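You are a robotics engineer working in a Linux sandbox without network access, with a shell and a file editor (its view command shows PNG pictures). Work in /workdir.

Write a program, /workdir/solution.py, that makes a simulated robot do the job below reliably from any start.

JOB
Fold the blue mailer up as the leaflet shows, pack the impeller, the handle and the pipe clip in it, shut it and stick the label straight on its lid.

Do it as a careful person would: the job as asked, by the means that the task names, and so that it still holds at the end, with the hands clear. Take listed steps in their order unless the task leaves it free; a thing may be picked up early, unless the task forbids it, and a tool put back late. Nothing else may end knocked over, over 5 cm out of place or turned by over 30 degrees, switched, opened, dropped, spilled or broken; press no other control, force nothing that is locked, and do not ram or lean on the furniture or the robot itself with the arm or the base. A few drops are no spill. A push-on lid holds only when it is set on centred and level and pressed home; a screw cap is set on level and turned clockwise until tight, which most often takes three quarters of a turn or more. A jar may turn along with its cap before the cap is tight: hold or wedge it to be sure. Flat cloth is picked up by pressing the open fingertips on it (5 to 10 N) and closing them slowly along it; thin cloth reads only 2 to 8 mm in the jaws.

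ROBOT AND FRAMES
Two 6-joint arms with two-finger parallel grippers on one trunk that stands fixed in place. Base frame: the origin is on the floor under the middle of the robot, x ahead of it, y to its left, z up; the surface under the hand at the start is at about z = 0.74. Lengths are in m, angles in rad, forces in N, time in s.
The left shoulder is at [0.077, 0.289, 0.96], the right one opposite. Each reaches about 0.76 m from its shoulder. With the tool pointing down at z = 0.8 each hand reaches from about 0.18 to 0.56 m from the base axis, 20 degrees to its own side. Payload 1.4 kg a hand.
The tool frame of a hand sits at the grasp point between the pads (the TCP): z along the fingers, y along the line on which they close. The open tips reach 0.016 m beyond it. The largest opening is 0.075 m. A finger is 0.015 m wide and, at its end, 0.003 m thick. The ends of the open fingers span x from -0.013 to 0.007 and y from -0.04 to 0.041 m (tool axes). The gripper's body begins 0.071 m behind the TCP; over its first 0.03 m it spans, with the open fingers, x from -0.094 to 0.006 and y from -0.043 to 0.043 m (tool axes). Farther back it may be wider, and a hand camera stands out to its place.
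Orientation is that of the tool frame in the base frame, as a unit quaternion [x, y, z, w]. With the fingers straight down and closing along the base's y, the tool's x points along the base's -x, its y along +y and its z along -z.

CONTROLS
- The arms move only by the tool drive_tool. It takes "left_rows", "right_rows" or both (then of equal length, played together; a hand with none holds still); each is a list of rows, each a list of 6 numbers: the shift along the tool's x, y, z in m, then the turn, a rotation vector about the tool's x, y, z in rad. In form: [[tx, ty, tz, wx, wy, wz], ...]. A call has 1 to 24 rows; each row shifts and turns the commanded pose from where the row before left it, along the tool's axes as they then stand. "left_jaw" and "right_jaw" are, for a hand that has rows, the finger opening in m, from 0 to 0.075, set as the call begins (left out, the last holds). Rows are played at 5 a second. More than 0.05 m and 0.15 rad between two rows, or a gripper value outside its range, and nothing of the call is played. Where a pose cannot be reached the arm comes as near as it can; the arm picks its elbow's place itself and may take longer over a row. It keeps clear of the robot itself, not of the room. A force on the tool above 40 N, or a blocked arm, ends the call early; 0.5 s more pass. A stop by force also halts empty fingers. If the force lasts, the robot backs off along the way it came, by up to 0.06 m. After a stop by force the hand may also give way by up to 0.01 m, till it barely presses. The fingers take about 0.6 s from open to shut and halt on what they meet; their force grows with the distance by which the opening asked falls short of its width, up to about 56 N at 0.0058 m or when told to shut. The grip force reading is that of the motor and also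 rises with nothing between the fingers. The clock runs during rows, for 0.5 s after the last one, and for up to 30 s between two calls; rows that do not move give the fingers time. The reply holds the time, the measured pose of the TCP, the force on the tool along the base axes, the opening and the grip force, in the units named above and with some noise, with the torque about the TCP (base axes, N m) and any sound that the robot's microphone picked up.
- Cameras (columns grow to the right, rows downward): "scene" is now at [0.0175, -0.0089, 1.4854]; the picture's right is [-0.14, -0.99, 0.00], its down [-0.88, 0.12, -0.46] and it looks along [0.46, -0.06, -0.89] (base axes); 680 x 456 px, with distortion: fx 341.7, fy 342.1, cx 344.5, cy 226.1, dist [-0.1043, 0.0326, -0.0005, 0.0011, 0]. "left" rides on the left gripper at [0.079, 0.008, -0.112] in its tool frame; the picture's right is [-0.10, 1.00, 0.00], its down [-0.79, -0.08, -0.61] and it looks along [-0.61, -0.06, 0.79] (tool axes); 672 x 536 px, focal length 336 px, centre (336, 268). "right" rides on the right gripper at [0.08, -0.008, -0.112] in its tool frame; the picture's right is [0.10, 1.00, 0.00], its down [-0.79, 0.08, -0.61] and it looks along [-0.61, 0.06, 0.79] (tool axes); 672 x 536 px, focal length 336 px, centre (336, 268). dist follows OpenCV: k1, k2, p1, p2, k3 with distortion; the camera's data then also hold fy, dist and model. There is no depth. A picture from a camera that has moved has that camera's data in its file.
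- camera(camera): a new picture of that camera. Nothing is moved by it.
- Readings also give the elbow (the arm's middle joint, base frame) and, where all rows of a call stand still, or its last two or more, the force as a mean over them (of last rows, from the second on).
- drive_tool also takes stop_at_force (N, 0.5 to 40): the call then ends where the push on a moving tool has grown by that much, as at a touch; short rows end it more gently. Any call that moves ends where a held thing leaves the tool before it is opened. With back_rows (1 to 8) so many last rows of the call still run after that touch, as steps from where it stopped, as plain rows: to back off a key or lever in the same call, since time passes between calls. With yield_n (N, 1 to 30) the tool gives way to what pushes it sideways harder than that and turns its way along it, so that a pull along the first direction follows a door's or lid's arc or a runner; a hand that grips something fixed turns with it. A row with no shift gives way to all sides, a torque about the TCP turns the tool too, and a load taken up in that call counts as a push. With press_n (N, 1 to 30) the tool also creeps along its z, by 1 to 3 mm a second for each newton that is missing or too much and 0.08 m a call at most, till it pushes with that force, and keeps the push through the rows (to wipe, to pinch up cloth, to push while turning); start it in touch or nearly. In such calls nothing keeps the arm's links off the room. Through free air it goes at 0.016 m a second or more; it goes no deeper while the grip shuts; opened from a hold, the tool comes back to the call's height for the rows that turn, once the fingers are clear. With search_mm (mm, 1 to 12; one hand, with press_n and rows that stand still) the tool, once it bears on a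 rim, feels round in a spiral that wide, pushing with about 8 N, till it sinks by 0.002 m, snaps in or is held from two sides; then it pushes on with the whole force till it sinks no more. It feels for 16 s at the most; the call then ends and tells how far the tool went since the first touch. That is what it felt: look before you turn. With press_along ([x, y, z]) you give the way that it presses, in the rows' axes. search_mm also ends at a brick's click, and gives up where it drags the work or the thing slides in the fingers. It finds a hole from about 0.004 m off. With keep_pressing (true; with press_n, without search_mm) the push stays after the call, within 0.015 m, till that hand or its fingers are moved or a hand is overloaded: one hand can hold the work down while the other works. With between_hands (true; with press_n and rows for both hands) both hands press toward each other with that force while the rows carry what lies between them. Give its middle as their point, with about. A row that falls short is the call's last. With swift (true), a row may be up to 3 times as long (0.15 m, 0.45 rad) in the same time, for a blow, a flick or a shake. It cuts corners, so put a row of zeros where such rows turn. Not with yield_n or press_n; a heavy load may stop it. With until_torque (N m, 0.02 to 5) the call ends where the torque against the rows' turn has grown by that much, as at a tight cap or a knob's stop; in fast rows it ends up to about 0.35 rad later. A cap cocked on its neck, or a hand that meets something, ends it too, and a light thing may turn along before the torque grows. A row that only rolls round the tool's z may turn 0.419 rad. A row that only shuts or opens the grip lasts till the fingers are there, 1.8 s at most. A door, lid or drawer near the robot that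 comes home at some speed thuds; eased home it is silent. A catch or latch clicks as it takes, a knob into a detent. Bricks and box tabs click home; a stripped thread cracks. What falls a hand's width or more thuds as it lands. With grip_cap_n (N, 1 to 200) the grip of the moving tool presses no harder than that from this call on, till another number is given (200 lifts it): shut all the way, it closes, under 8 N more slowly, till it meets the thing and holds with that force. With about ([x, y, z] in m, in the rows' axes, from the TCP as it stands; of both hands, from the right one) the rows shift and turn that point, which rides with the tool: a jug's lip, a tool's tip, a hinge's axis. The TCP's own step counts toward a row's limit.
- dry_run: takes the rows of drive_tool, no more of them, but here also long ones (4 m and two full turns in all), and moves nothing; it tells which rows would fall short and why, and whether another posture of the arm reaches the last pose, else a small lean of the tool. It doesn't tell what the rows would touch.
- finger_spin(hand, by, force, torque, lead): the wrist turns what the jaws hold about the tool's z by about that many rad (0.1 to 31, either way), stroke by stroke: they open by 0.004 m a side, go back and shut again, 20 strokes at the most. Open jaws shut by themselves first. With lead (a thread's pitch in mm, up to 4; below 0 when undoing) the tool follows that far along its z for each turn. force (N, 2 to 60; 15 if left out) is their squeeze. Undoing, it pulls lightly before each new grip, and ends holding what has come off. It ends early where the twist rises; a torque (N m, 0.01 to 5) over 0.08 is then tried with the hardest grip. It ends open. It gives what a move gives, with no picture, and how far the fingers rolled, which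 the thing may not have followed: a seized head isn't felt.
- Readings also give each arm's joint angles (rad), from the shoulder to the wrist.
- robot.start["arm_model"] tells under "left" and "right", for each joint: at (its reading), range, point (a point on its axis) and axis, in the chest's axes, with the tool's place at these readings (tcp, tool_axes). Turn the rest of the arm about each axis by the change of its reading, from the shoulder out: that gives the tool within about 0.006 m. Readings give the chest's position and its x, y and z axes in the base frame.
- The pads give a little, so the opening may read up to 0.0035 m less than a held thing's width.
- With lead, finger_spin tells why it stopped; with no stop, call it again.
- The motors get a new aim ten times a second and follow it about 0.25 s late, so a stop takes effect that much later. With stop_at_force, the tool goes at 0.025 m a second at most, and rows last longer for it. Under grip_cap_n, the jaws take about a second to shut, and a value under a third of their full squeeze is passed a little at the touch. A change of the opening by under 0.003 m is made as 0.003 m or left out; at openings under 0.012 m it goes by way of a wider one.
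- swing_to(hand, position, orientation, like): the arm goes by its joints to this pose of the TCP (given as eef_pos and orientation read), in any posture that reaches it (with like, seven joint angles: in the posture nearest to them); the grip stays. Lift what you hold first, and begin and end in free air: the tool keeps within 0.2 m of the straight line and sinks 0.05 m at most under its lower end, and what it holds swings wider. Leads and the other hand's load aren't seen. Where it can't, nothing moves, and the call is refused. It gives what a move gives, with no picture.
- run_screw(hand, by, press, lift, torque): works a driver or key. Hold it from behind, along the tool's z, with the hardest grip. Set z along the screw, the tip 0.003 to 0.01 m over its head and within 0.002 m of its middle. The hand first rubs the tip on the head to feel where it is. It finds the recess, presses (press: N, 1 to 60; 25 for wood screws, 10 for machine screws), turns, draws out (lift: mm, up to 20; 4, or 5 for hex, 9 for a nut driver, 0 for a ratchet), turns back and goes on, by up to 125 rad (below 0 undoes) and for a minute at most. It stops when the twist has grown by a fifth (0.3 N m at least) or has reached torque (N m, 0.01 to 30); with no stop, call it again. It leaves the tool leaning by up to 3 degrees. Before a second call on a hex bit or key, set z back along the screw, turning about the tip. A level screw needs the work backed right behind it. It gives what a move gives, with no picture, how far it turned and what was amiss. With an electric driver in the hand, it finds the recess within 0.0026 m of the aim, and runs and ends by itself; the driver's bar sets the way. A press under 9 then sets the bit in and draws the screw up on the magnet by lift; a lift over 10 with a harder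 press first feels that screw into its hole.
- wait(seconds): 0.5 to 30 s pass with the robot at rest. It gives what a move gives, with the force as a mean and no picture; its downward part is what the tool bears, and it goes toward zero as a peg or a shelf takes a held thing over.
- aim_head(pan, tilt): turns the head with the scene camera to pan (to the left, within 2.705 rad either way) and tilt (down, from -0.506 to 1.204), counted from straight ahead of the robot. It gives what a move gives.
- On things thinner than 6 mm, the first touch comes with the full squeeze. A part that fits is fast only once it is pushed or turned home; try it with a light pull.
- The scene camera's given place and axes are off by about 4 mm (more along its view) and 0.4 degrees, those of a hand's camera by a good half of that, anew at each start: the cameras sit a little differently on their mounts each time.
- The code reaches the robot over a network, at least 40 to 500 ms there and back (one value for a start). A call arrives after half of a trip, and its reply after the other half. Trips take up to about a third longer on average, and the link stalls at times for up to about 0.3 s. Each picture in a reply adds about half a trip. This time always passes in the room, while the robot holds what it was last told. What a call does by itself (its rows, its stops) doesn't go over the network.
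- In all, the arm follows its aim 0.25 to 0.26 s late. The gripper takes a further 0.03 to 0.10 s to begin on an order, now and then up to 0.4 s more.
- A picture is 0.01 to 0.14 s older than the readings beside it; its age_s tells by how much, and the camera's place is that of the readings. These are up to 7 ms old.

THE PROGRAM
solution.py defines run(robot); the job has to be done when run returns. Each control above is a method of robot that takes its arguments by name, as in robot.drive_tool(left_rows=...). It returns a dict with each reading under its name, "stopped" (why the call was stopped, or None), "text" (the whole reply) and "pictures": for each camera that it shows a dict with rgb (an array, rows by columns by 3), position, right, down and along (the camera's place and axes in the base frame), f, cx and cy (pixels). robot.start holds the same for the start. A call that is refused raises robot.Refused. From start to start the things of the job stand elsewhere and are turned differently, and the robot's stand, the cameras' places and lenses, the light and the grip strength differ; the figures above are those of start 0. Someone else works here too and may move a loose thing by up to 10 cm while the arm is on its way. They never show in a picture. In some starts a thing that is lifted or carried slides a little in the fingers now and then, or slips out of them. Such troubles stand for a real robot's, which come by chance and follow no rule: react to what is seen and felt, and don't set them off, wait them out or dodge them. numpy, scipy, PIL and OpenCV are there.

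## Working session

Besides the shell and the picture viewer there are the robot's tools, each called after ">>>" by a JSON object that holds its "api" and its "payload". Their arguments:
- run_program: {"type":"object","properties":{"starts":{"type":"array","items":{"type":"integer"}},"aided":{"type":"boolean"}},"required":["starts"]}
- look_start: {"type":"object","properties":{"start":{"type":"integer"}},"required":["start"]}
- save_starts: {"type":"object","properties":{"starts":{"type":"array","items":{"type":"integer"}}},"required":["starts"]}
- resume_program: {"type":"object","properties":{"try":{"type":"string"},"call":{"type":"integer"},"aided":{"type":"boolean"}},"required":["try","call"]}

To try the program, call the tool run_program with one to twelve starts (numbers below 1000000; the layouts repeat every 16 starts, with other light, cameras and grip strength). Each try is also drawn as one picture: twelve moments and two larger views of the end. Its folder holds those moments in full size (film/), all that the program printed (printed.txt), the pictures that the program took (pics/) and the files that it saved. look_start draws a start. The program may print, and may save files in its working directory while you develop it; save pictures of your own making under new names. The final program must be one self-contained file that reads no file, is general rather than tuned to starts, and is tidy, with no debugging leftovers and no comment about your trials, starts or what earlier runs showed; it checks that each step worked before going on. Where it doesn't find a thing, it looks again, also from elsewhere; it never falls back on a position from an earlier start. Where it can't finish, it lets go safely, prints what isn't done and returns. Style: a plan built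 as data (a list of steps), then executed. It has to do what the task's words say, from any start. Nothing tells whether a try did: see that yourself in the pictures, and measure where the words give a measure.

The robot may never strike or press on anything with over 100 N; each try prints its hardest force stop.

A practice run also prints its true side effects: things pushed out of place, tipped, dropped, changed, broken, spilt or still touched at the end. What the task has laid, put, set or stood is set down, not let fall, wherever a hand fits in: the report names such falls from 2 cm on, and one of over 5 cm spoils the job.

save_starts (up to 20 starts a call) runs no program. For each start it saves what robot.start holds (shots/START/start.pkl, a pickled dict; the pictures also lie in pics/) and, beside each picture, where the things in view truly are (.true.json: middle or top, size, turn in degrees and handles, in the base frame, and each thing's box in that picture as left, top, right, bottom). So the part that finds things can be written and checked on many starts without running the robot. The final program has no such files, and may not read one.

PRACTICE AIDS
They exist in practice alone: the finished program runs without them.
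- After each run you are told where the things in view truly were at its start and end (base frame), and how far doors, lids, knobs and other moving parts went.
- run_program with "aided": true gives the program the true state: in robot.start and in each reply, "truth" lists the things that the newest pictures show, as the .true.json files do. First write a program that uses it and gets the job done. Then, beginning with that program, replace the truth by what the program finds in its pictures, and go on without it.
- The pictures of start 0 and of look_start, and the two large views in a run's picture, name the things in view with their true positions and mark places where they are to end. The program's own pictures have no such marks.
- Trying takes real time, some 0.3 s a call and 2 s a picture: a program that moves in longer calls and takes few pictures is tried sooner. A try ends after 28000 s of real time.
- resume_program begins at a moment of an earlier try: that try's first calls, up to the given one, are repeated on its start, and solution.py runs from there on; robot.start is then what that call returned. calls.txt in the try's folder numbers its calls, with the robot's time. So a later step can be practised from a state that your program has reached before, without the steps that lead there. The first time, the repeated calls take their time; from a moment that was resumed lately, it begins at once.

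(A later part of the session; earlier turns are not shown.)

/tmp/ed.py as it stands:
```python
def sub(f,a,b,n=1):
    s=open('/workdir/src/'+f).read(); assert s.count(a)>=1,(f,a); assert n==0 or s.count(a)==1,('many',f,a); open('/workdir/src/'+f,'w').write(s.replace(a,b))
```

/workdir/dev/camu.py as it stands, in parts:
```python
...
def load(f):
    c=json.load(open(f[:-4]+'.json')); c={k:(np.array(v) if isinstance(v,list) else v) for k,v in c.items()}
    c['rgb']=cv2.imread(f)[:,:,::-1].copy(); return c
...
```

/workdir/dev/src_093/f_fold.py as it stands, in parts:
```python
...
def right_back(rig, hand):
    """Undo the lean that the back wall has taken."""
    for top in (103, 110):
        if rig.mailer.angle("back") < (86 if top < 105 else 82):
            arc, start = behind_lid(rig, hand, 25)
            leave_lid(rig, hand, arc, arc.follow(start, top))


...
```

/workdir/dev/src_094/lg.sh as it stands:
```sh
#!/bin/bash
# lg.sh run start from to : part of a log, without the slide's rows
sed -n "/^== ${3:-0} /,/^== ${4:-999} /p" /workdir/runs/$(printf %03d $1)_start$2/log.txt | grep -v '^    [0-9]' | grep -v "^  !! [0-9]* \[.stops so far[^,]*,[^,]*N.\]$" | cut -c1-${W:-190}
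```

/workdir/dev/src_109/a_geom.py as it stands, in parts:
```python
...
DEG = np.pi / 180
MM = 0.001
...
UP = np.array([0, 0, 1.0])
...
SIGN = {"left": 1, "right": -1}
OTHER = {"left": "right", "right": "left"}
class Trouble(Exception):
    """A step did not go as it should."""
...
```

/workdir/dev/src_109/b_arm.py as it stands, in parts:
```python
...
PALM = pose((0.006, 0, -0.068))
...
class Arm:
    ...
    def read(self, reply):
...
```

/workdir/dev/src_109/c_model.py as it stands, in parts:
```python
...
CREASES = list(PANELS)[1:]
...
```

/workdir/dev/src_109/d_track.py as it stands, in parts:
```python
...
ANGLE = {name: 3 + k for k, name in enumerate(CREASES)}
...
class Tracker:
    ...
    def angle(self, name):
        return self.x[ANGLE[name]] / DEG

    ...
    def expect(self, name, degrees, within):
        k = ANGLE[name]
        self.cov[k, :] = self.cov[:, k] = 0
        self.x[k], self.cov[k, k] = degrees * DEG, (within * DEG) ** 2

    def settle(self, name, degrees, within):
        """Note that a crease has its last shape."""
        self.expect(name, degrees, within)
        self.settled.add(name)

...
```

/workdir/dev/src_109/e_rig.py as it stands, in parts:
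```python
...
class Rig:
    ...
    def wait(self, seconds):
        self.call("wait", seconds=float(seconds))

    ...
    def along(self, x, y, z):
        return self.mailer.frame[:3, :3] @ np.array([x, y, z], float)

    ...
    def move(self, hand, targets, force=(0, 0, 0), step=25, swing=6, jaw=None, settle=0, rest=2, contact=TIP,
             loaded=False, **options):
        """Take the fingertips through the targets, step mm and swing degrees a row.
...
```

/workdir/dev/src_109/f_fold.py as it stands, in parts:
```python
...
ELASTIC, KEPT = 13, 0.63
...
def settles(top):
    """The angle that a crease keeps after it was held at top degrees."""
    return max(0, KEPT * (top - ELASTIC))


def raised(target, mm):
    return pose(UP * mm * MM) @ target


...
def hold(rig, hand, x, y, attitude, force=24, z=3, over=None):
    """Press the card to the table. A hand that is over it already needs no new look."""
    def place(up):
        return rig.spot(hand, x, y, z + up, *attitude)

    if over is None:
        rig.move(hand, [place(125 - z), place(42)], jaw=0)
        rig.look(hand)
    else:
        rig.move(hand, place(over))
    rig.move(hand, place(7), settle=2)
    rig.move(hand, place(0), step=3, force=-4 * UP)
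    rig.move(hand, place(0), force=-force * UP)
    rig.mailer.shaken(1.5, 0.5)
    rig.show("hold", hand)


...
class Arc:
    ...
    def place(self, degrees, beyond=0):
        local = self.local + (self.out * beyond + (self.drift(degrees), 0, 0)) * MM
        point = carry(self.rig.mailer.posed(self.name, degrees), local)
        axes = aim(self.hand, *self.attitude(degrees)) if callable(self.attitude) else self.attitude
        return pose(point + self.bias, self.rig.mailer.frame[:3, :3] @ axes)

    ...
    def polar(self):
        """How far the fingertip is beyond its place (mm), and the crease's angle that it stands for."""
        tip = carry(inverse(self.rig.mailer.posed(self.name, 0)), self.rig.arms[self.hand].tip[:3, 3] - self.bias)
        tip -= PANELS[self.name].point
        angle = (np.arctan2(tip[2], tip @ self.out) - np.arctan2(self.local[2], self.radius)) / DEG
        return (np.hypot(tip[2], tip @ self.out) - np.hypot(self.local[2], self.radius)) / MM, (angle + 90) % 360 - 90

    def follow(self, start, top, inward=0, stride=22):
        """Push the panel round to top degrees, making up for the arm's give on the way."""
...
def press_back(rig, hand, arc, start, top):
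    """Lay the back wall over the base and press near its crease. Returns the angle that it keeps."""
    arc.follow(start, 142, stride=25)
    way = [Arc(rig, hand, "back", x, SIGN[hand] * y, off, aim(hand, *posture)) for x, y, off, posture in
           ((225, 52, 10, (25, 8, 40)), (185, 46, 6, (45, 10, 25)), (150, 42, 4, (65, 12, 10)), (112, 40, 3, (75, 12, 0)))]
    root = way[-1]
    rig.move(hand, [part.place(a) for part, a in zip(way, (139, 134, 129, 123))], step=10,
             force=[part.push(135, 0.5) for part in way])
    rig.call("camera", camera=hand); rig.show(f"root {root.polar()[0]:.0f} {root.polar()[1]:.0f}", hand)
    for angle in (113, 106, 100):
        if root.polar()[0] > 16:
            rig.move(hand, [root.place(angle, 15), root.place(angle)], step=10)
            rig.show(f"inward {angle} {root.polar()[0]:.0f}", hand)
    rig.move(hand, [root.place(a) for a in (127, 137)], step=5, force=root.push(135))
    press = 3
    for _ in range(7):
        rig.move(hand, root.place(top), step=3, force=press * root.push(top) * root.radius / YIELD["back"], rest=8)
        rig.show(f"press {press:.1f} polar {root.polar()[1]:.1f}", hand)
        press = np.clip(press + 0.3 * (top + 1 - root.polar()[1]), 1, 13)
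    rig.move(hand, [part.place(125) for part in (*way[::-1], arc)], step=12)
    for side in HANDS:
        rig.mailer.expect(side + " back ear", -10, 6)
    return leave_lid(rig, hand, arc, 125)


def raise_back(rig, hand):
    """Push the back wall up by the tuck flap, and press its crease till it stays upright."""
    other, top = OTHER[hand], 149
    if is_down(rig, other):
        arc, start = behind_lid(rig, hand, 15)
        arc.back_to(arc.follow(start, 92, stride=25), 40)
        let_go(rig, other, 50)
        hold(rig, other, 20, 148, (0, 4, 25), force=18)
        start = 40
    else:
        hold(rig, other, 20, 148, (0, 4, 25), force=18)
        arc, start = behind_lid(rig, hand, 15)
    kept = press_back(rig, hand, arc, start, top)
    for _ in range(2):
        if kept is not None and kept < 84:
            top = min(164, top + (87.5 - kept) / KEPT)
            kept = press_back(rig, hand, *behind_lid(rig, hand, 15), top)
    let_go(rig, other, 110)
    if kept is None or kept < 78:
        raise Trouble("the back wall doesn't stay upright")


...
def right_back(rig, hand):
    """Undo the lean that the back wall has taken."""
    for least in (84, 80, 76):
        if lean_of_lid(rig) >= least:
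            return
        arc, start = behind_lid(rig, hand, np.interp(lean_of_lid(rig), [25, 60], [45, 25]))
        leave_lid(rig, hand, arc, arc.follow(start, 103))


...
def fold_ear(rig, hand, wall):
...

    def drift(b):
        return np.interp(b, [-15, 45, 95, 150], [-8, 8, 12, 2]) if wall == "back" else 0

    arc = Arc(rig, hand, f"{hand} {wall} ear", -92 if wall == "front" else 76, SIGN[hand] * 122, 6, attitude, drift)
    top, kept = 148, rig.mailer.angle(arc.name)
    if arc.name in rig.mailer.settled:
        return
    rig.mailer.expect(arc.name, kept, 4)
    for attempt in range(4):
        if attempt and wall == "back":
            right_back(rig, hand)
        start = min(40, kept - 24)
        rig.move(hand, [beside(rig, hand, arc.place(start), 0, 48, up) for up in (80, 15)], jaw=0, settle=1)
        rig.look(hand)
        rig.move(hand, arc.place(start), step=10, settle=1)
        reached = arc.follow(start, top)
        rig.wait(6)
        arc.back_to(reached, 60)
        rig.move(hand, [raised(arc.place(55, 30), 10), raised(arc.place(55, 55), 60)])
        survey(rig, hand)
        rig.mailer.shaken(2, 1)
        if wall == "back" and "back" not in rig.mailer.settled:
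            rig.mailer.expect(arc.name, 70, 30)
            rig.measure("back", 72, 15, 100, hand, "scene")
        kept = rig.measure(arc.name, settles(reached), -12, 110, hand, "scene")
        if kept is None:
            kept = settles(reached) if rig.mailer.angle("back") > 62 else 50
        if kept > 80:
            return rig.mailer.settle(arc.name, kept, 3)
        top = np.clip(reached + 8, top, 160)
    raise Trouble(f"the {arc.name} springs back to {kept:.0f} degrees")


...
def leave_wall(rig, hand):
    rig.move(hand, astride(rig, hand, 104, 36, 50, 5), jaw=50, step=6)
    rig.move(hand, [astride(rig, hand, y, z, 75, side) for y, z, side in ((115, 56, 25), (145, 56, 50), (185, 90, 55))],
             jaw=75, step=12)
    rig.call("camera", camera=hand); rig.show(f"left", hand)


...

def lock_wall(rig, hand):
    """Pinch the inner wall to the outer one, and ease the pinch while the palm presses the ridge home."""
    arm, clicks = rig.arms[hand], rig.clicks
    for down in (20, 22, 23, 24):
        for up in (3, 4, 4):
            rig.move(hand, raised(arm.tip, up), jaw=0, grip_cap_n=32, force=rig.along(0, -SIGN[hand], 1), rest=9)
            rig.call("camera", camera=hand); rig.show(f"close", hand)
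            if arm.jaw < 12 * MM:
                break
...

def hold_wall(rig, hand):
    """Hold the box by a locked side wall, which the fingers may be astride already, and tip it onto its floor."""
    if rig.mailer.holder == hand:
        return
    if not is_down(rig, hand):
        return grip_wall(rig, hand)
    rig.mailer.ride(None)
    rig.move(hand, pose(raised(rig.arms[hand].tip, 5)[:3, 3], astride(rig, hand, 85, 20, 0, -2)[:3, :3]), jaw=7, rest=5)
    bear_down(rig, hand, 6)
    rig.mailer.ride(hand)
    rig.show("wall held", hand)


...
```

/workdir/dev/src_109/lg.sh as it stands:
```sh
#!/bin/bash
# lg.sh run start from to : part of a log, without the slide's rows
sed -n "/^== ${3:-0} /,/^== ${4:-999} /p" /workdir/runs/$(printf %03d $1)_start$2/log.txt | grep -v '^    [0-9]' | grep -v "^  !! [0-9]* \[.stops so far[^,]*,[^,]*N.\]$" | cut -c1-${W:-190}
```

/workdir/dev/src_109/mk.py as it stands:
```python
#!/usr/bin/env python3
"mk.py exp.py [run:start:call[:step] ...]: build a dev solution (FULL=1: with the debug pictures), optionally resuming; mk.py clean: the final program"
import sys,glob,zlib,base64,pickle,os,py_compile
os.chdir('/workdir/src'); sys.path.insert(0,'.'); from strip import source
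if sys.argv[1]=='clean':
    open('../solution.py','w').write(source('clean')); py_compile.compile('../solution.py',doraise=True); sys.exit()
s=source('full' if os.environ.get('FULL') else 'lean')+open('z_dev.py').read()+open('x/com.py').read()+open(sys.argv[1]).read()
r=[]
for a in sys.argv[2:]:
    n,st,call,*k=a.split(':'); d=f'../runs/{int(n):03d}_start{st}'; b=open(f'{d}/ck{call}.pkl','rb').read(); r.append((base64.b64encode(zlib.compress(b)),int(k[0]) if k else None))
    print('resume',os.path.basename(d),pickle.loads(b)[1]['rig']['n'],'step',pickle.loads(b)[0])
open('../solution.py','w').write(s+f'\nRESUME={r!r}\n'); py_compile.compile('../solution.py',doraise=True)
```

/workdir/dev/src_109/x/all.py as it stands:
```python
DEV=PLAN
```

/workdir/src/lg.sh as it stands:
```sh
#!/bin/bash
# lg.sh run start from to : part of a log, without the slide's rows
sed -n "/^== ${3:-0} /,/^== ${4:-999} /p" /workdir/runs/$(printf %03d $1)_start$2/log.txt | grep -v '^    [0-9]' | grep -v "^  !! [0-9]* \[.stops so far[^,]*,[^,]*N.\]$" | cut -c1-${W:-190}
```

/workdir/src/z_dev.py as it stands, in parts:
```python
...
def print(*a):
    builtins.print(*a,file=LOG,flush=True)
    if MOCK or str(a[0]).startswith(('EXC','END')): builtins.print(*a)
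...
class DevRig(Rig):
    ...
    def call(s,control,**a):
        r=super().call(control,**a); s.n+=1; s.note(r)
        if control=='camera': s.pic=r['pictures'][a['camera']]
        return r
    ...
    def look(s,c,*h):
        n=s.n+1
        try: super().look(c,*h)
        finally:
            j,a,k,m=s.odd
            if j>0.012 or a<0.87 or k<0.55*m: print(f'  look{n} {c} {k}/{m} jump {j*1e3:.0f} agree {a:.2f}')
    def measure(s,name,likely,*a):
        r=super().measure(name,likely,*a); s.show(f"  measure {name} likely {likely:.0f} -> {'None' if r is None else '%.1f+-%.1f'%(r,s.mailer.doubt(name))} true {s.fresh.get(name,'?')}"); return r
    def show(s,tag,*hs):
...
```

```bash
cd /workdir/src; for s in 147 148 150; do echo "#### $s"; W=150 ./lg.sh 110 $s 8 9 | grep "^press\|^root\|measure"; W=150 ./lg.sh 110 $s 18 24 | grep -v "^wipe [245]0\|^wipe 28\|strayed\|!!.*left the"; done
```

```text
#### 147
root 12 136 #194 l:[10.1 45.1 50.6] F[-3  1  7] j0.0/36 back=134 lid=1
press 3.0 polar 147.1 #196 l:[ 1.1 43.4 41.7] F[-2  0 12] j0.0/36 back=144 lbe=-15 rbe=-15
press 3.9 polar 148.6 #197 l:[-0.  43.5 40.3] F[-1  0 12] j0.0/36 lbe=-19 rbe=-19
press 4.3 polar 150.1 #198 l:[-1.3 43.3 39.1] F[ 0  0 11] j0.0/36 back=146 lbe=-23 rbe=-23
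press 4.3 polar 150.9 #199 l:[-1.9 43.3 38.3] F[ 0  0 12] j0.0/36 lbe=-25 rbe=-25
press 4.0 polar 151.4 #200 l:[-2.  43.6 37.6] F[-3  2 11] j0.0/36 back=148 lbe=-28 rbe=-28
press 3.6 polar 151.6 #201 l:[-1.9 43.8 37.3] F[-1  1 11] j0.0/37 
press 3.1 polar 151.6 #202 l:[-1.9 43.6 37.3] F[-1  1 11] j0.0/36 
  measure back likely 86 -> 87.9+-0.9 true 88.3 #206 box(337,10,-1) e(-8,-1,-0) back=88 rbe=-13
== 18 right_back left @379 t=866
  arc 103 now 102 b4 shift[-0.2  0.2 -6.6] #387 l:[ 29.7  58.4 205.6] F[ 2 -1 -2] j0.0/41 box(435,77,0,t2) e(-11,0,0) back=90 front=88 lid=11
  measure back likely 86 -> 88.8+-0.9 true 88.7 #390 box(435,77,0) e(-10,0,0) back=89 front=86 lid=2
== 19 right_front right @390 t=892
front righted #391 r:[-52.  -24.3  40.2] F[-4 -4  9] j2.2/56 
== 20 curl_wall left @391 t=895
up #396 l:[ -4.2  96.  121.2] F[ 4  2 -2] j0.0/40 back=84 lbe=88 li=4 lo=84 lt=4
== 21 wipe_wall left @399 t=913
wipe 57 48 [ 2.2  0.  -2.3] #400 l:[-7.6 63.7 71.4] F[0 2 0] j48.2/0 lfe=90 li=12 lo=90 lt=70
wipe 56 38 [ 4.1  0.  -2.1] #401 l:[-7.1 65.  60.1] F[-4  4  6] j38.4/1 lt=93
wipe 19 30 [18.   0.   9.2] #408 l:[18.5 70.3 16.5] F[-7  2  4] j29.7/3 
== 22 lock_wall left @408 t=930
close #409 l:[17.5 76.9 20.3] F[ 5  3 -5] j8.7/37 front=88 li=106 lt=74
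press 20 #410 l:[13.9 80.6 12.7] F[-1  0 24] j8.7/37 
  !! 411 ['heard: click, click']
eased 13 #411 l:[13.4 80.  10.8] F[-1  0 22] j12.6/0 li=89 lt=91
== 23 hold_wall left @412 t=940
wall held #414 l:[12.  79.3 25.4] F[ 5  0 -1] j9.2/16 box(436,76,0,t2) e(-10,0,-0) back=88 front=90
== 24 let_front_go right @414 t=944
#### 148
root 1 130 #203 l:[22.2 42.6 46.7] F[ 1 -1  3] j0.0/39 back=130 lid=1
press 3.0 polar 138.8 #205 l:[22.4 39.9 34.7] F[3 0 5] j0.0/38 back=137 lbe=-3 rbe=-3
press 6.3 polar 143.1 #206 l:[19.1 40.8 32.8] F[4 0 6] j0.0/39 back=140 lbe=-7 rbe=-7
press 8.4 polar 144.8 #207 l:[18.  40.9 31.9] F[5 0 9] j0.0/39 lbe=-10 rbe=-10
press 10.0 polar 147.0 #208 l:[16.7 40.9 30.5] F[5 0 9] j0.0/39 back=143 lbe=-14 rbe=-14
press 10.8 polar 148.5 #209 l:[15.7 41.  29.6] F[5 0 9] j0.0/39 lbe=-16 rbe=-16
press 11.3 polar 149.6 #210 l:[15.1 41.1 28.9] F[ 5  1 10] j0.0/38 back=145 lbe=-19 rbe=-19
press 11.4 polar 150.2 #211 l:[14.7 41.1 28.5] F[ 5  0 10] j0.0/39 lbe=-21 rbe=-21
  measure back likely 86 -> 85.6+-0.9 true 85.5 #215 back=86 rbe=-7
== 18 right_back left @376 t=845
  arc 103 now 103 b2 shift[-3.   1.5 -6.5] #385 l:[ 27.   57.7 203.1] F[ 5 -1 -1] j0.0/37 back=92 lid=13 tuck=2
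  measure back likely 86 -> 85.5+-0.9 true 85.8 #388 back=86 lid=2
== 19 right_front right @388 t=874
front righted #389 r:[-55.1 -22.8  40. ] F[-2 -3  9] j2.4/52 front=88
== 20 curl_wall left @389 t=876
up #394 l:[ -2.2  97.  119.4] F[ 3  2 -2] j0.0/37 lfe=89 li=3 lo=85 lt=4
== 21 wipe_wall left @397 t=894
wipe 57 48 [-2.6  0.1 -4.7] #398 l:[ 0.3 65.4 75.4] F[-1  4  1] j48.0/1 li=12 lo=90 lt=66
wipe 56 38 [-4.9  0.2 -5.7] #399 l:[ 0.  66.6 62.3] F[-3  4  4] j38.4/1 lt=94
wipe 19 30 [ 8.7 -0.3  2.2] #406 l:[16.  70.  16.9] F[-8  3  7] j29.7/4 box(427,65,-3) e(-1,-0,0) 
== 22 lock_wall left @406 t=912 l-res [-17.2  23.9 -21.5 -42.4   9.4 -22.6]
close #407 l:[15.8 77.1 20.2] F[-1  4 -5] j8.7/33 box(427,65,-4) e(-0,-1,1) li=108 lt=72
press 20 #408 l:[12.  81.8 13.3] F[-10   3  26] j8.7/34 
  !! 409 ['heard: click, click']
eased 13 #409 l:[12.5 80.3 12.7] F[-6  1 25] j12.9/1 back=88 li=87 lt=93
== 23 hold_wall left @410 t=921
wall held #412 l:[14.2 79.7 22. ] F[3 2 2] j9.0/30 box(426,65,-3,t1) e(1,-1,-0) 
== 24 let_front_go right @412 t=925
#### 150
root 11 139 #166 l:[ 8.2 45.1 47.8] F[-1 -1  7] j0.0/41 back=138 lbe=-4 lid=2 rbe=-4
press 3.0 polar 146.6 #168 l:[ 2.  44.4 41.7] F[ 1  1 11] j0.0/40 back=144 lbe=-17 rbe=-17
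press 4.0 polar 149.3 #169 l:[ 0.1 44.5 39.3] F[ 0  1 12] j0.0/40 back=147 lbe=-24 rbe=-24
press 4.2 polar 150.9 #170 l:[-0.9 44.7 37.7] F[ 1  0 12] j0.0/40 lbe=-28 rbe=-28
press 4.0 polar 151.5 #171 l:[-1.3 44.7 37.1] F[-2  1 11] j0.0/40 back=149 lbe=-30 rbe=-30
press 3.5 polar 151.8 #172 l:[-1.3 44.7 36.7] F[-1  0 12] j0.0/40 lbe=-33 rbe=-33
press 3.0 polar 152.0 #173 l:[-1.5 44.6 36.4] F[-1  0 11] j0.0/40 lbe=-35 rbe=-35
press 2.4 polar 152.0 #174 l:[-1.  45.2 36.2] F[-1  1 10] j0.0/40 
  measure back likely 86 -> 90.2+-0.9 true 89.9 #178 back=90 rbe=-17
== 18 right_back left @328 t=718
  arc 103 now 102 b4 shift[-1.1  1.7 -5.5] #336 l:[ 28.7  57.2 205.7] F[ 3  0 -2] j0.0/44 box(428,67,-2,t3) e(2,-1,-1) back=90 front=89 lid=11
  measure back likely 86 -> 89.1+-1.1 true 90.0 #339 box(428,68,-2) e(3,-2,-0) front=86 lid=1
== 19 right_front right @339 t=742
front righted #340 r:[-55.6 -23.6  39.7] F[-4 -5  9] j2.3/60 front=88
== 20 curl_wall left @340 t=744
up #345 l:[ -0.8  96.  122.6] F[ 3  1 -2] j0.0/44 back=86 lbe=89 lfe=89 li=4 lo=84 lt=4
== 21 wipe_wall left @348 t=762
wipe 57 48 [-0.5  0.  -4.7] #349 l:[-3.1 65.3 75.4] F[0 4 1] j47.8/0 li=12 lo=90 lt=64
wipe 56 38 [-1.   0.  -3.5] #350 l:[-3.4 67.3 58.5] F[-2  5  5] j38.2/1 lt=98
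wipe 19 30 [13.3 -0.5  6. ] #355 l:[16.7 72.2 16.7] F[-8  2  7] j29.7/3 
== 22 lock_wall left @355 t=775
close #356 l:[16.5 79.1 19.9] F[ 3  1 -5] j8.7/36 box(429,66,-3) e(3,-1,0) li=110 lt=70
press 20 #357 l:[13.1 83.8 13.3] F[-3  1 28] j8.5/36 
  !! 358 ['heard: click, click']
eased 13 #358 l:[14.3 81.8 13.4] F[-4  0 26] j13.6/0 back=88 li=88 lt=91
== 23 hold_wall left @359 t=784
wall held #361 l:[17.7 81.2 24.7] F[ 4 -1  0] j8.7/36 box(429,66,-3,t1) e(3,-0,0) front=90
== 24 let_front_go right @361 t=788
```

```bash
cd /workdir/runs; for d in 09[3-8]_start*; do [ -f $d/log.txt ] || continue; a=$(grep -m1 "measure back likely 86" $d/log.txt | sed 's/.*-> //; s/ #.*//'); u=$(grep -m1 "^up #.* l:.*lo=" $d/log.txt | grep -o "back=[0-9]*\|lw=[-0-9]*" | tr '\n' ' '); echo "$d $a | $u | $(grep -c '^eased' $d/log.txt)"; done | head -50
```

```text
093_start0  |  | 0
093_start1  |  | 0
093_start11 87.9+-1.0 true 87.6 | back=78 lw=12  | 3
093_start13 86.5+-0.7 true 87.3 | back=86  | 2
093_start15 89.1+-1.0 true 89.3 |  | 0
093_start2 87.3+-0.8 true 87.7 |  | 0
093_start7  |  | 0
093_start9 94.7+-1.1 true 90.5 |  | 0
094_start0 86.2+-0.8 true 86.9 | back=85  | 1
094_start1 85.5+-0.8 true 85.6 |  | 1
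094_start11 88.4+-1.0 true 88.0 |  | 2
094_start13 87.1+-0.7 true 87.8 | back=86  | 3
094_start15 91.3+-1.0 true 91.4 | back=87  | 1
094_start2 87.6+-0.8 true 88.2 | back=86  | 2
094_start3 86.3+-0.8 true 84.8 |  | 3
094_start4 86.9+-0.9 true 86.7 | back=85  | 3
094_start5 81.9+-0.8 true 81.9 |  | 2
094_start7 88.9+-1.0 true 88.3 |  | 3
094_start8  |  | 0
094_start9 97.2+-1.6 true 91.3 | back=69 lw=55  | 3
097_start101 85.4+-0.9 true 85.3 |  | 2
097_start102 84.7+-0.9 true 84.5 | back=82  | 2
097_start104 87.7+-0.8 true 87.8 |  | 2
097_start105 86.2+-0.7 true 86.6 | back=84  | 2
097_start106 84.3+-0.7 true 84.4 |  | 4
097_start108 87.6+-0.7 true 88.3 | back=85  | 2
097_start109 88.3+-0.8 true 88.3 | back=85  | 2
097_start110 84.1+-0.9 true 84.6 | back=82  | 2
097_start111 88.8+-0.8 true 88.7 | back=86  | 3
097_start96 87.9+-0.9 true 87.9 | back=84  | 2
097_start97 84.4+-0.7 true 84.6 | back=82  | 2
097_start98 88.3+-0.8 true 87.2 | back=85  | 2
098_start104  |  | 0
```

```bash
cd /workdir/src; python3 - <<'E'
import sys; sys.path.insert(0,'/tmp')
from ed import sub
sub('f_fold.py','''        press = np.clip(press + 0.3 * (top + 1 - root.polar()[1]), 1, 13)
''','''        short = top - root.polar()[1]
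        press = np.clip(press + (0.3 * (short + 1) if short > 1 else -1.2), 0, 13)
''')
sub('f_fold.py','other, top = OTHER[hand], 149','other, top = OTHER[hand], 145.5')
sub('f_fold.py','''    for _ in range(2):
        if kept is not None and kept < 84:
            top = min(164, top + (87.5 - kept) / KEPT)
''','''    for least in (84.5, 84, 82):
        if kept is not None and kept < least:
            top = min(164, top + 87.5 - kept)
''')
sub('f_fold.py','''    """Undo the lean that the back wall has taken."""
    for least in (84, 80, 76):
''','''    """Undo the lean that the back wall has taken, but no more, or the lid's wing is in the side wall's way."""
    for least, top in ((84, 92), (84, 97), (78, 103)):
''')
sub('f_fold.py','arc.follow(start, 103))','arc.follow(start, top))')
sub('f_fold.py','''    rig.mailer.expect(arc.name, kept, 4)
''','''    rig.mailer.expect(arc.name, kept, 7 if wall == "back" else 4)
''')
sub('f_fold.py','''        rig.look(hand)
        rig.move(hand, arc.place(start), step=10, settle=1)
        reached = arc.follow(start, top)
        rig.wait(6)
''','''        rig.look(hand)
        start = min(start, rig.mailer.angle(arc.name) - 22)
        rig.show(f"  ear at {rig.mailer.angle(arc.name):.0f} was {kept:.0f} true {rig.fresh.get(arc.name)}")
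        rig.move(hand, arc.place(start), step=10, settle=1)
        reached = arc.follow(start, top)
        rig.wait(6)
''')
sub('f_fold.py','rig.measure(arc.name, settles(reached), -12, 110, hand, "scene")','rig.measure(arc.name, settles(reached), -42, 110, hand, "scene")')
E
grep -n "steps\[np.abs(self.x" d_track.py
python3 - <<'E'
import sys,glob,pickle,re
sys.path.insert(0,'/workdir'); import os; os.chdir('/tmp'); import solution as S, numpy as np
for d in sorted(glob.glob('/workdir/runs/110_start*')):
    o=[]
    for f in sorted(glob.glob(d+'/ck*.pkl'),key=lambda f:int(re.findall(r'\d+',f)[-1])):
        k,st=pickle.load(open(f,'rb'))
        if k in(9,12,15,20,26):
            T=st['rig']['truth']; x=st['mailer']['x']
            o.append(f"[{k}] "+' '.join(f"{n}:{x[S.ANGLE[m]]/S.DEG:.0f}/{T.get('blue mailer '+t,{}).get('now',-99):.0f}" for n,m,t in(('lbe','left back ear','left back ear'),('rbe','right back ear','right back ear'),('lw','left wing','left lid wing'))))
    print(d[-3:],*o)
E
for s in 143 147 148 150; do grep -h "^EXC\|^Trouble\|look[0-9]\|check " ../runs/110_start$s/log.txt | cut -c1-120 | head -12; echo; done
```

```text
348:                steps = steps[np.abs(self.x[k] + steps - 66 * DEG) < 80 * DEG]
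143 [9] lbe:-10/-48 rbe:-10/-24 lw:9/8 [12] lbe:-23/-24 rbe:-21/-24 lw:6/6 [15] lbe:-23/-15 rbe:-21/-19 lw:6/6 [20] lbe:87/88 rbe:-21/-19 lw:6/6 [26] lbe:90/90 rbe:-21/-19 lw:6/26
147 [9] lbe:-12/-28 rbe:-11/-13 lw:9/9 [12] lbe:-13/-13 rbe:-11/-13 lw:6/6 [15] lbe:-13/-6 rbe:-11/-10 lw:6/6 [20] lbe:82/82 rbe:-11/-10 lw:6/6 [26] lbe:90/90 rbe:-11/-10 lw:6/7
148 [9] lbe:-9/-21 rbe:-5/-7 lw:8/8 [12] lbe:-7/-7 rbe:-7/-7 lw:6/6 [15] lbe:-7/-5 rbe:-6/-5 lw:6/6 [20] lbe:89/89 rbe:-6/-5 lw:6/6 [26] lbe:90/90 rbe:-5/-5 lw:6/6
150 [9] lbe:-10/-37 rbe:-13/-17 lw:9/9 [12] lbe:-17/-17 rbe:-15/-17 lw:6/6 [15] lbe:-17/-14 rbe:-15/-13 lw:6/6 [20] lbe:82/82 rbe:-15/-13 lw:6/6 [26] lbe:90/90 rbe:-15/-13 lw:6/6
  check 1 0 2119 2119 0.97 #76 box(582,-53,188) e(3,3,-359) 
  look75 right 147/176 jump 28 agree 0.99
  check 0 0 3596 3596 0.98 #94 
  look93 left 179/194 jump 14 agree 0.98
  look578 right 194/255 jump 12 agree 0.97
  check 1 2 6 2 0.86 #927 

  check 0 0 2642 2640 0.97 #79 
  look78 left 145/157 jump 22 agree 0.99
  check 0 0 2572 2567 0.97 #85 
  look84 right 156/173 jump 15 agree 0.99
  look600 right 44/62 jump 6 agree 0.79
  check 0 0 98 97 0.90 #773 

  look595 right 44/79 jump 6 agree 0.83
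  check 11 3 436 580 0.91 #684 box(383,15,26) e(5,-1,0) rt=89
  look683 right 150/224 jump 13 agree 0.98
  check 1 1 52 51 0.92 #784 

  check 0 0 5564 5565 0.99 #81 
  look80 right 217/244 jump 20 agree 0.99
  check 2 1 777 792 0.93 #603 
  look602 right 50/119 jump 3 agree 0.98
  check 2 0 167 143 0.88 #739 box(379,18,27) e(4,1,-0) 
```

```bash
cd /workdir/src; python3 - <<'E'
import sys,re; sys.path.insert(0,'/tmp')
from ed import sub
sub('d_track.py','''                steps = steps[np.abs(self.x[k] + steps - 66 * DEG) < 80 * DEG]
''','''                angles = (self.x[k] + steps) / DEG
                steps = steps[(angles > (-40 if "back ear" in CREASES[k - 3] else -14)) & (angles < 146)]
''')
sub('f_fold.py','rig.mailer.expect(side + " back ear", -10, 6)','rig.mailer.expect(side + " back ear", -10, 9)')
s=open('f_fold.py').read()
a=s.index('def lock_wall'); b=s.index('def hold_wall')
s=s[:a]+'''def seat_wall(rig, hand, down, clicks):
    """Pinch the inner wall to the outer one, and ease the pinch while the palm presses the ridge, up to so many clicks."""
    arm = rig.arms[hand]
    for up in (3, 4, 4):
        rig.move(hand, raised(arm.tip, up), jaw=0, grip_cap_n=32, force=rig.along(0, -SIGN[hand], 1), rest=9)
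        rig.call("camera", camera=hand); rig.show(f"close", hand)
        if arm.jaw < 12 * MM:
            break
    if arm.jaw < 4.5 * MM:
        leave_wall(rig, hand)
        for name in ("top", "inner"):
            rig.mailer.expect(f"{hand} {name}", 3, 10)
        rig.measure(hand + " outer", 3, -5, 95, hand, "scene")
        raise Trouble(f"the {hand} wall isn't between the fingers")
    seat = raised(arm.tip, -6)
    with suppress(Trouble):
        rig.move(hand, [seat] * 3, force=[-down * k * UP for k in (0.3, 0.7, 1)], contact=PALM, rest=4)
        rig.show(f"press {down}", hand)
        for jaw in (13, 0, 13, 0, 13):
            rig.move(hand, seat, force=-down * UP, contact=PALM, jaw=jaw, grip_cap_n=200 if jaw else 32, rest=6)
            rig.call("camera", camera=hand); rig.show(f"eased {jaw}", hand)
            if jaw and rig.clicks >= clicks:
                break
    with suppress(Trouble):
        rig.move(hand, raised(seat, 6), jaw=20, grip_cap_n=200)


def lock_wall(rig, hand):
    """Seat a side wall till both of its tabs click. One that clicks late still sits high, and is seated once more."""
    clicks = rig.clicks + 2
    for attempt, down in enumerate((20, 22, 23, 24)):
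        seat_wall(rig, hand, down, clicks)
        if rig.clicks >= clicks:
            if attempt:
                seat_wall(rig, hand, down, clicks)
            for name in ("front", "back", *(f"{hand} {name}" for name in ("outer", "top", "inner", "front ear", "back ear"))):
                rig.mailer.settle(name, 89.5, 1)
            return
    leave_wall(rig, hand)
    rig.mailer.expect(f"{hand} inner", 65, 10)
    raise Trouble(f"the tabs of the {hand} wall didn't click")


'''+s[b:]
open('f_fold.py','w').write(s)
E
./mk.py x/all.py; time python3 mock.py 15; for s in 143 147 148 150; do W=150 ./lg.sh 110 $s 31 32 | grep -c eased; done; cat g_shove.py
```

```text
== 4 step_back @51 l:bent -3@51-51(-23,-464,160)
== 5 lay_out @55 r:bent -5@79-79(65,205,160) l:bent -4@168-168(254,-85,160)
stroke right 9 [30.  0.  3.] [ 5.   0.  -8.7] to [439.4  46. ] -172 #55 
stroke right 3 [ 69. 205.   0.] [  0.   0. -10.] to [471.7  72.8] -155 #70 
stroke left 3 [ -69. -205.    0.] [ 1.3 -2.2 -9.7] to [404.6  54.6] -128 #82 
stroke left 3 [-83. 154.   0.] [ 5.   0.  -8.7] to [341.   90.2] -111 #96 
stroke left 3 [ 69. 205.   0.] [ 5.   0.  -8.7] to [328.  144.5] -89 #108 
stroke left 9 [30.  0.  3.] [ 2.2 -1.3 -9.7] to [381.2  95.4] -89 #121 
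stroke left 3 [ 69. 205.   0.] [ 5.   0.  -8.7] to [301.4 170.5] -44 #132 
stroke left 3 [-83. 154.   0.] [ 1.3 -2.2 -9.7] to [270.9 132.6] -33 #149 
stroke left 3 [256.  -89.6   0. ] [ 2.2 -1.3 -9.7] to [278.1 146.3] -22 #160 
stroke left 3 [ 69. 205.   0.] [ 1.3 -2.2 -9.7] to [223.5 134.4] 0 #171 
stroke left 9 [180.   0.   3.] [ 2.6  0.  -9.7] to [325.  38.] 0 #184 
stroke left 8 [ 30. 200.   3.] [ 0.9 -1.4 -9.9] to [420.  75.] 0 #281 
stroke right 8 [  30. -200.    3.] [ 0.9  1.4 -9.9] to [420.  75.] 0 #285 
== 43 fold_tuck right @560 r:bent -6@564-564(32,-48,176)
1
3
1
3


# ---------------------------------------------------------------- sliding the mailer

NEAREST, FARTHEST, LEFTMOST, ON_TABLE = 0.11, 0.63, 0.37, 0.27
SPOTS = [(0, 0, LID_TOP), (30, 0, 3), (180, 0, 3), (0, 122, 3), (0, -122, 3), (-20, 0, 3), (-90, 0, 3)]
EDGES = [((x, s * y, z), (nx, s * ny, 0)) for s in (1, -1) for x, y, z, nx, ny in (
    (52, 205, 0, 1, 0), (-52, 205, 0, -1, 0), (256, 72.6, 0, 0, 1), (190, 135.7, 0, 0, 1), (-83, 137, 0, 0, 1),
    (58, 72, 50, 1, 0), (-58, 72, 50, -1, 0), (42, 90, 50, 0, 1), (-42, 90, 50, 0, 1))]


def to_feeder(rig, points, k=0):
    local = carry(inverse(rig.label.pose), points) - ((OVERHANG + 60) * MM, 0, -0.05)
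    return np.linalg.norm(np.maximum(np.abs(local) - (0.06, 0.06, 0.05), 0), axis=1)


def wide_of_robot(points, k):
    """The distance from the robot's plinth, less what the arm gives when it presses."""
    return np.linalg.norm(np.maximum(points[:, ::2] - PLINTH - (0, 0.02), 0), axis=1) - 0.015


def on_card(rig, point):
    return rig.mailer.distance(carry(rig.mailer.frame, np.multiply([point], MM)))[0] < 0.005


def footing(rig):
    """In the mailer's frame: its rim, the middle of its weight, and the radius at which it rubs on the table."""
    poses = panel_poses(np.eye(4), rig.mailer.creases)
    corners = [carry(poses[name], panel.corners) for name, panel in PANELS.items()]
    areas = [cv2.contourArea(panel.corners[:, :2].astype(np.float32)) for panel in PANELS.values()]
    middle = np.average([points.mean(0) for points in corners], 0, areas) * (1, 1, 0)
    low = np.array([point for point in np.vstack(corners) if point[2] < 0.008])
    rim = np.vstack([carry(poses[name], panel.rim[::4, :3]) for name, panel in PANELS.items()])
    return rim, middle, np.linalg.norm(low - middle, axis=1).mean()


def trespass(rig, rim):
    """By how much the card is too near the robot, the leaflet, the parts or the feeder."""
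    return max(0, NEAREST - rim[:, 0].min(), rim[:, 0].max() - FARTHEST, rim[:, 1].max() - LEFTMOST,
               0.015 - to_feeder(rig, rim).min())


def room_along(rig, hand, path, frames, press):
    """The arm's least room up to each pose of a path that it follows while the mailer goes through the frames."""
    return rig.room(hand, [raised(path[0], 90), *path], 0, partial(to_feeder, rig), wide_of_robot,
                    lambda balls, k: rig.mailer.distance(balls, frames[max(0, k - 1)]) + 0.004 * (press < 5))[1:]


def digs(arm, place, onward):
    """Whether fingertips that rub on the table would wedge themselves on the way from one pose to the next."""
    q, way = arm.posture(place), (onward - place)[:3, 3]
    push = None if q is None else arm.spring(q, way)
    return q is None or -push[2] > 0.8 * push @ way / np.linalg.norm(way)


def follow(rig, frames, points, press):
    """The hand, and its poses, that keep up longest with points (mm) of the mailer as it goes through the frames."""
    best = (0, 0, None, [])
    for lean, heading, hand in product((15, 0, 30, -12), (0, 30, -30, 60, 90, -60), rig.free_hands):
        path = [pose(carry(frame, np.multiply(point, MM)), aim(hand, heading, lean)) for frame, point in zip(frames, points)]
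        room = room_along(rig, hand, path, frames, press)
        n = int((room > 0.002).sum())
        if 0 < press < 5:
            n = next((k for k in range(1, n - 1, 2) if digs(rig.arms[hand], path[k], path[k + 1])), n)
        if n and (n, room[n - 1]) > best[:2]:
            best = (n, room[n - 1], hand, path[:n])
            if n == len(frames) and room[-1] > 0.008:
                break
    return best[2:]


def way_to(rig, goal):
    """The mailer's frames from where it lies to the goal, passing left of the feeder."""
    start, rim = rig.mailer.frame, footing(rig)[0]
    frames, gap = [start, *between(start, goal, 0.025, 0.1)], min(0.015, to_feeder(rig, carry(start, rim)).min() - MM)
    for frame in frames:
        while to_feeder(rig, carry(frame, rim)).min() < gap:
            frame[1, 3] += 0.005
    return frames


def plan_haul(rig, goal):
    """A drag to the goal with each hand on an inner wall: each hand's path, the press, the mailer's frames. Or None."""
    frames, paths = way_to(rig, goal), {}
    for hand, lean, heading in product(HANDS, (5, 15, -5), (0, -30, 30)):
        spot = (30, SIGN[hand] * 200, 3)
        path = [pose(carry(frame, np.multiply(spot, MM)), aim(hand, heading, lean, 8)) for frame in frames]
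        if hand not in paths and on_card(rig, spot) and path[0][0, 3] > ON_TABLE and room_along(rig, hand, path, frames, 8)[-1] > 0.004:
            paths[hand] = path
    return (paths, 8, frames) if len(paths) == 2 and off_by(frames[0], goal)[1] < 35 else None


def plan_push(rig, goal):
    """A push at an edge that turns the mailer toward the goal's heading. As plan_haul."""
    frame, (rim, middle, radius) = rig.mailer.frame, footing(rig)
    wanted = turn_of(goal @ inverse(frame))[2]
    angles = np.linspace(0, wanted, 2 + int(abs(wanted) / 0.1))[:11]
    options, best = [], (0, None)

    def cost(place, angle):
        return abs(wanted - angle) / DEG + 40 * np.linalg.norm(carry(place, middle) - carry(goal, middle))

    for point, out in EDGES:
        lever = np.cross(out, np.multiply(point, MM) - middle)[2]
        if lever * wanted > 0 and on_card(rig, point):
            hub = middle + np.cross(out, UP) * radius ** 2 / lever
            frames = [frame @ pivot(hub, UP * angle) for angle in angles]
            faults = [trespass(rig, carry(place, rim)) + max(0, ON_TABLE - carry(place, np.multiply(point, MM))[0]) * 9
                      for place in frames]
            gains = [cost(frame, 0) - cost(*pair) for pair in zip(frames, angles)] - 1000 * np.maximum.accumulate(faults)
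            options.append((gains.max(), point, out, frames[:gains.argmax() + 1], gains))
    for most, point, out, frames, gains in sorted(options, key=lambda option: -option[0]):
        if most > best[0]:
            press, gaps = (0, (26, 8)) if point[2] else (3, (17, 5))
            frames = [frame, *frames]
            hand, path = follow(rig, frames, [point + np.multiply(out, gaps[k > 0]) for k in range(len(frames))], press)
            if len(path) > 2 and gains[len(path) - 2] > best[0]:
                best = gains[len(path) - 2], ({hand: path}, press, frames[:len(path)])
    return best[1]


def plan_drag(rig, goal):
    """A drag with one hand pressed on the card that takes its middle to the goal's. As plan_haul."""
    start, middle = rig.mailer.frame, footing(rig)[1]
    frames, best = way_to(rig, pose(carry(goal, middle) - carry(start, middle)) @ start), (1, None)
    for spot in SPOTS:
        if on_card(rig, spot) and carry(start, np.multiply(spot, MM))[0] > ON_TABLE and best[0] < len(frames):
            hand, path = follow(rig, frames, [spot] * len(frames), 9)
            if len(path) > best[0]:
                best = len(path), ({hand: path}, 9, frames[:len(path)])
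    return best[1]


def slide(rig, paths, press):
    """Take the pressing fingertips along their paths together, pushing as hard as their lag asks for."""
    arms, last = {hand: rig.arms[hand] for hand in paths}, min(map(len, paths.values())) - 1
    ways = {hand: (path[1] - path[0])[:3, 3] for hand, path in paths.items()}
    pushes = {hand: press * (0.4 * way / np.linalg.norm(way) - UP) for hand, way in ways.items()}
    for k in np.minimum(range(1, last + 5), last):
        commands = {}
        for hand, arm in arms.items():
            target = pose((*paths[hand][k][:2, 3], (arm.tip if press else arm.goal)[2, 3]), paths[hand][k][:3, :3])
            way = between(arm.goal, target, 0.008, 0.1)
            commands[hand] = arm.commands(way, [pushes[hand]] * len(way))
        rig.play(commands, 2, {})
        for hand, arm in arms.items():
            pushes[hand][:2] = np.clip(pushes[hand] + 0.6 * arm.shortfall(), -9, 9)[:2]
        rig.show(f"    {k} "+" ".join(f"{(a.tip-a.goal)[:3,3]*1e3} {pushes[h]} {a.shortfall()[2]:.1f}" for h,a in arms.items()))
        if k == last and all(np.linalg.norm((arm.tip - arm.goal)[:2, 3]) < 4 * MM for arm in arms.values()):
            break


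def stroke(rig, paths, press, frames):
    """Come down where the paths begin and follow them, pressing down; then see where the mailer has got to."""
    for hand, path in paths.items():
        rig.show(f"stroke {hand} {press} {carry(inverse(frames[0]),path[0][:3,3])*1e3} {path[0][:3,2]*10} to {frames[-1][:2,3]*1e3} {turn_of(frames[-1])[2]/DEG:.0f}")
        rig.travel(hand, raised(path[0], 90), jaw=0)
        rig.look(hand)
        paths[hand] = path = [rig.mailer.frame @ inverse(frames[0]) @ place for place in path]
        rig.move(hand, raised(path[0], 9), step=15, settle=1)
        rig.move(hand, [path[0]] * 2, step=3, force=np.outer((min(press, 4), press), -UP))
    slide(rig, paths, press)
    rig.show("  end "+" ".join(f"{(rig.arms[h].tip-rig.arms[h].goal)[:3,3]*1e3}" for h in paths))
    rig.mailer.x[PLACE] = *frames[-1][:2, 3], turn_of(frames[-1])[2]
    for hand, path in paths.items():
        here, way = pose(rig.arms[hand].tip[:3, 3], path[-1][:3, :3]), (path[-1] - path[-2])[:3, 3]
        rig.move(hand, [here, pose(0.012 * UP - 0.008 * way / np.linalg.norm(way) * (press < 5)) @ here], step=4,
                 force=[-press / 4 * UP, (0, 0, 0)])
    for hand in paths:
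        park(rig, hand)
    rig.find_again(0.03, 12)
    rig.show("shoved")


def shove(rig, x, y, yaw, within=(12, 3)):
    """Slide the mailer to a place on the table, to within so many mm and degrees."""
    rig.home, goal = (x, y, yaw), pose((x, y, TABLE), about("z", yaw))
    for _ in range(14):
        middle = pose(footing(rig)[1])
        away, turned = np.greater(off_by(rig.mailer.frame @ middle, goal @ middle), within)
        chosen = ((away or turned) and plan_haul(rig, goal)) or (turned and plan_push(rig, goal)) or (away and plan_drag(rig, goal))
        if not chosen:
            break
        stroke(rig, *chosen)
    if not rig.is_home(*np.multiply(within, 2)):
        raise Trouble("the mailer doesn't slide to its place")
real	0m34.811s
user	0m34.262s
sys	0m0.611s
```

```bash
cd /workdir/runs; ls -l --time-style=full-iso 110_start*/log.txt 110_start*/film.png | awk '{print $7,$9}'
```

```text
00:00:00.000000000 110_start143/film.png
08:41:52.691790724 110_start143/log.txt
00:00:00.000000000 110_start147/film.png
08:38:10.959781372 110_start147/log.txt
00:00:00.000000000 110_start148/film.png
08:39:32.983784831 110_start148/log.txt
00:00:00.000000000 110_start150/film.png
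08:35:34.683774780 110_start150/log.txt
```

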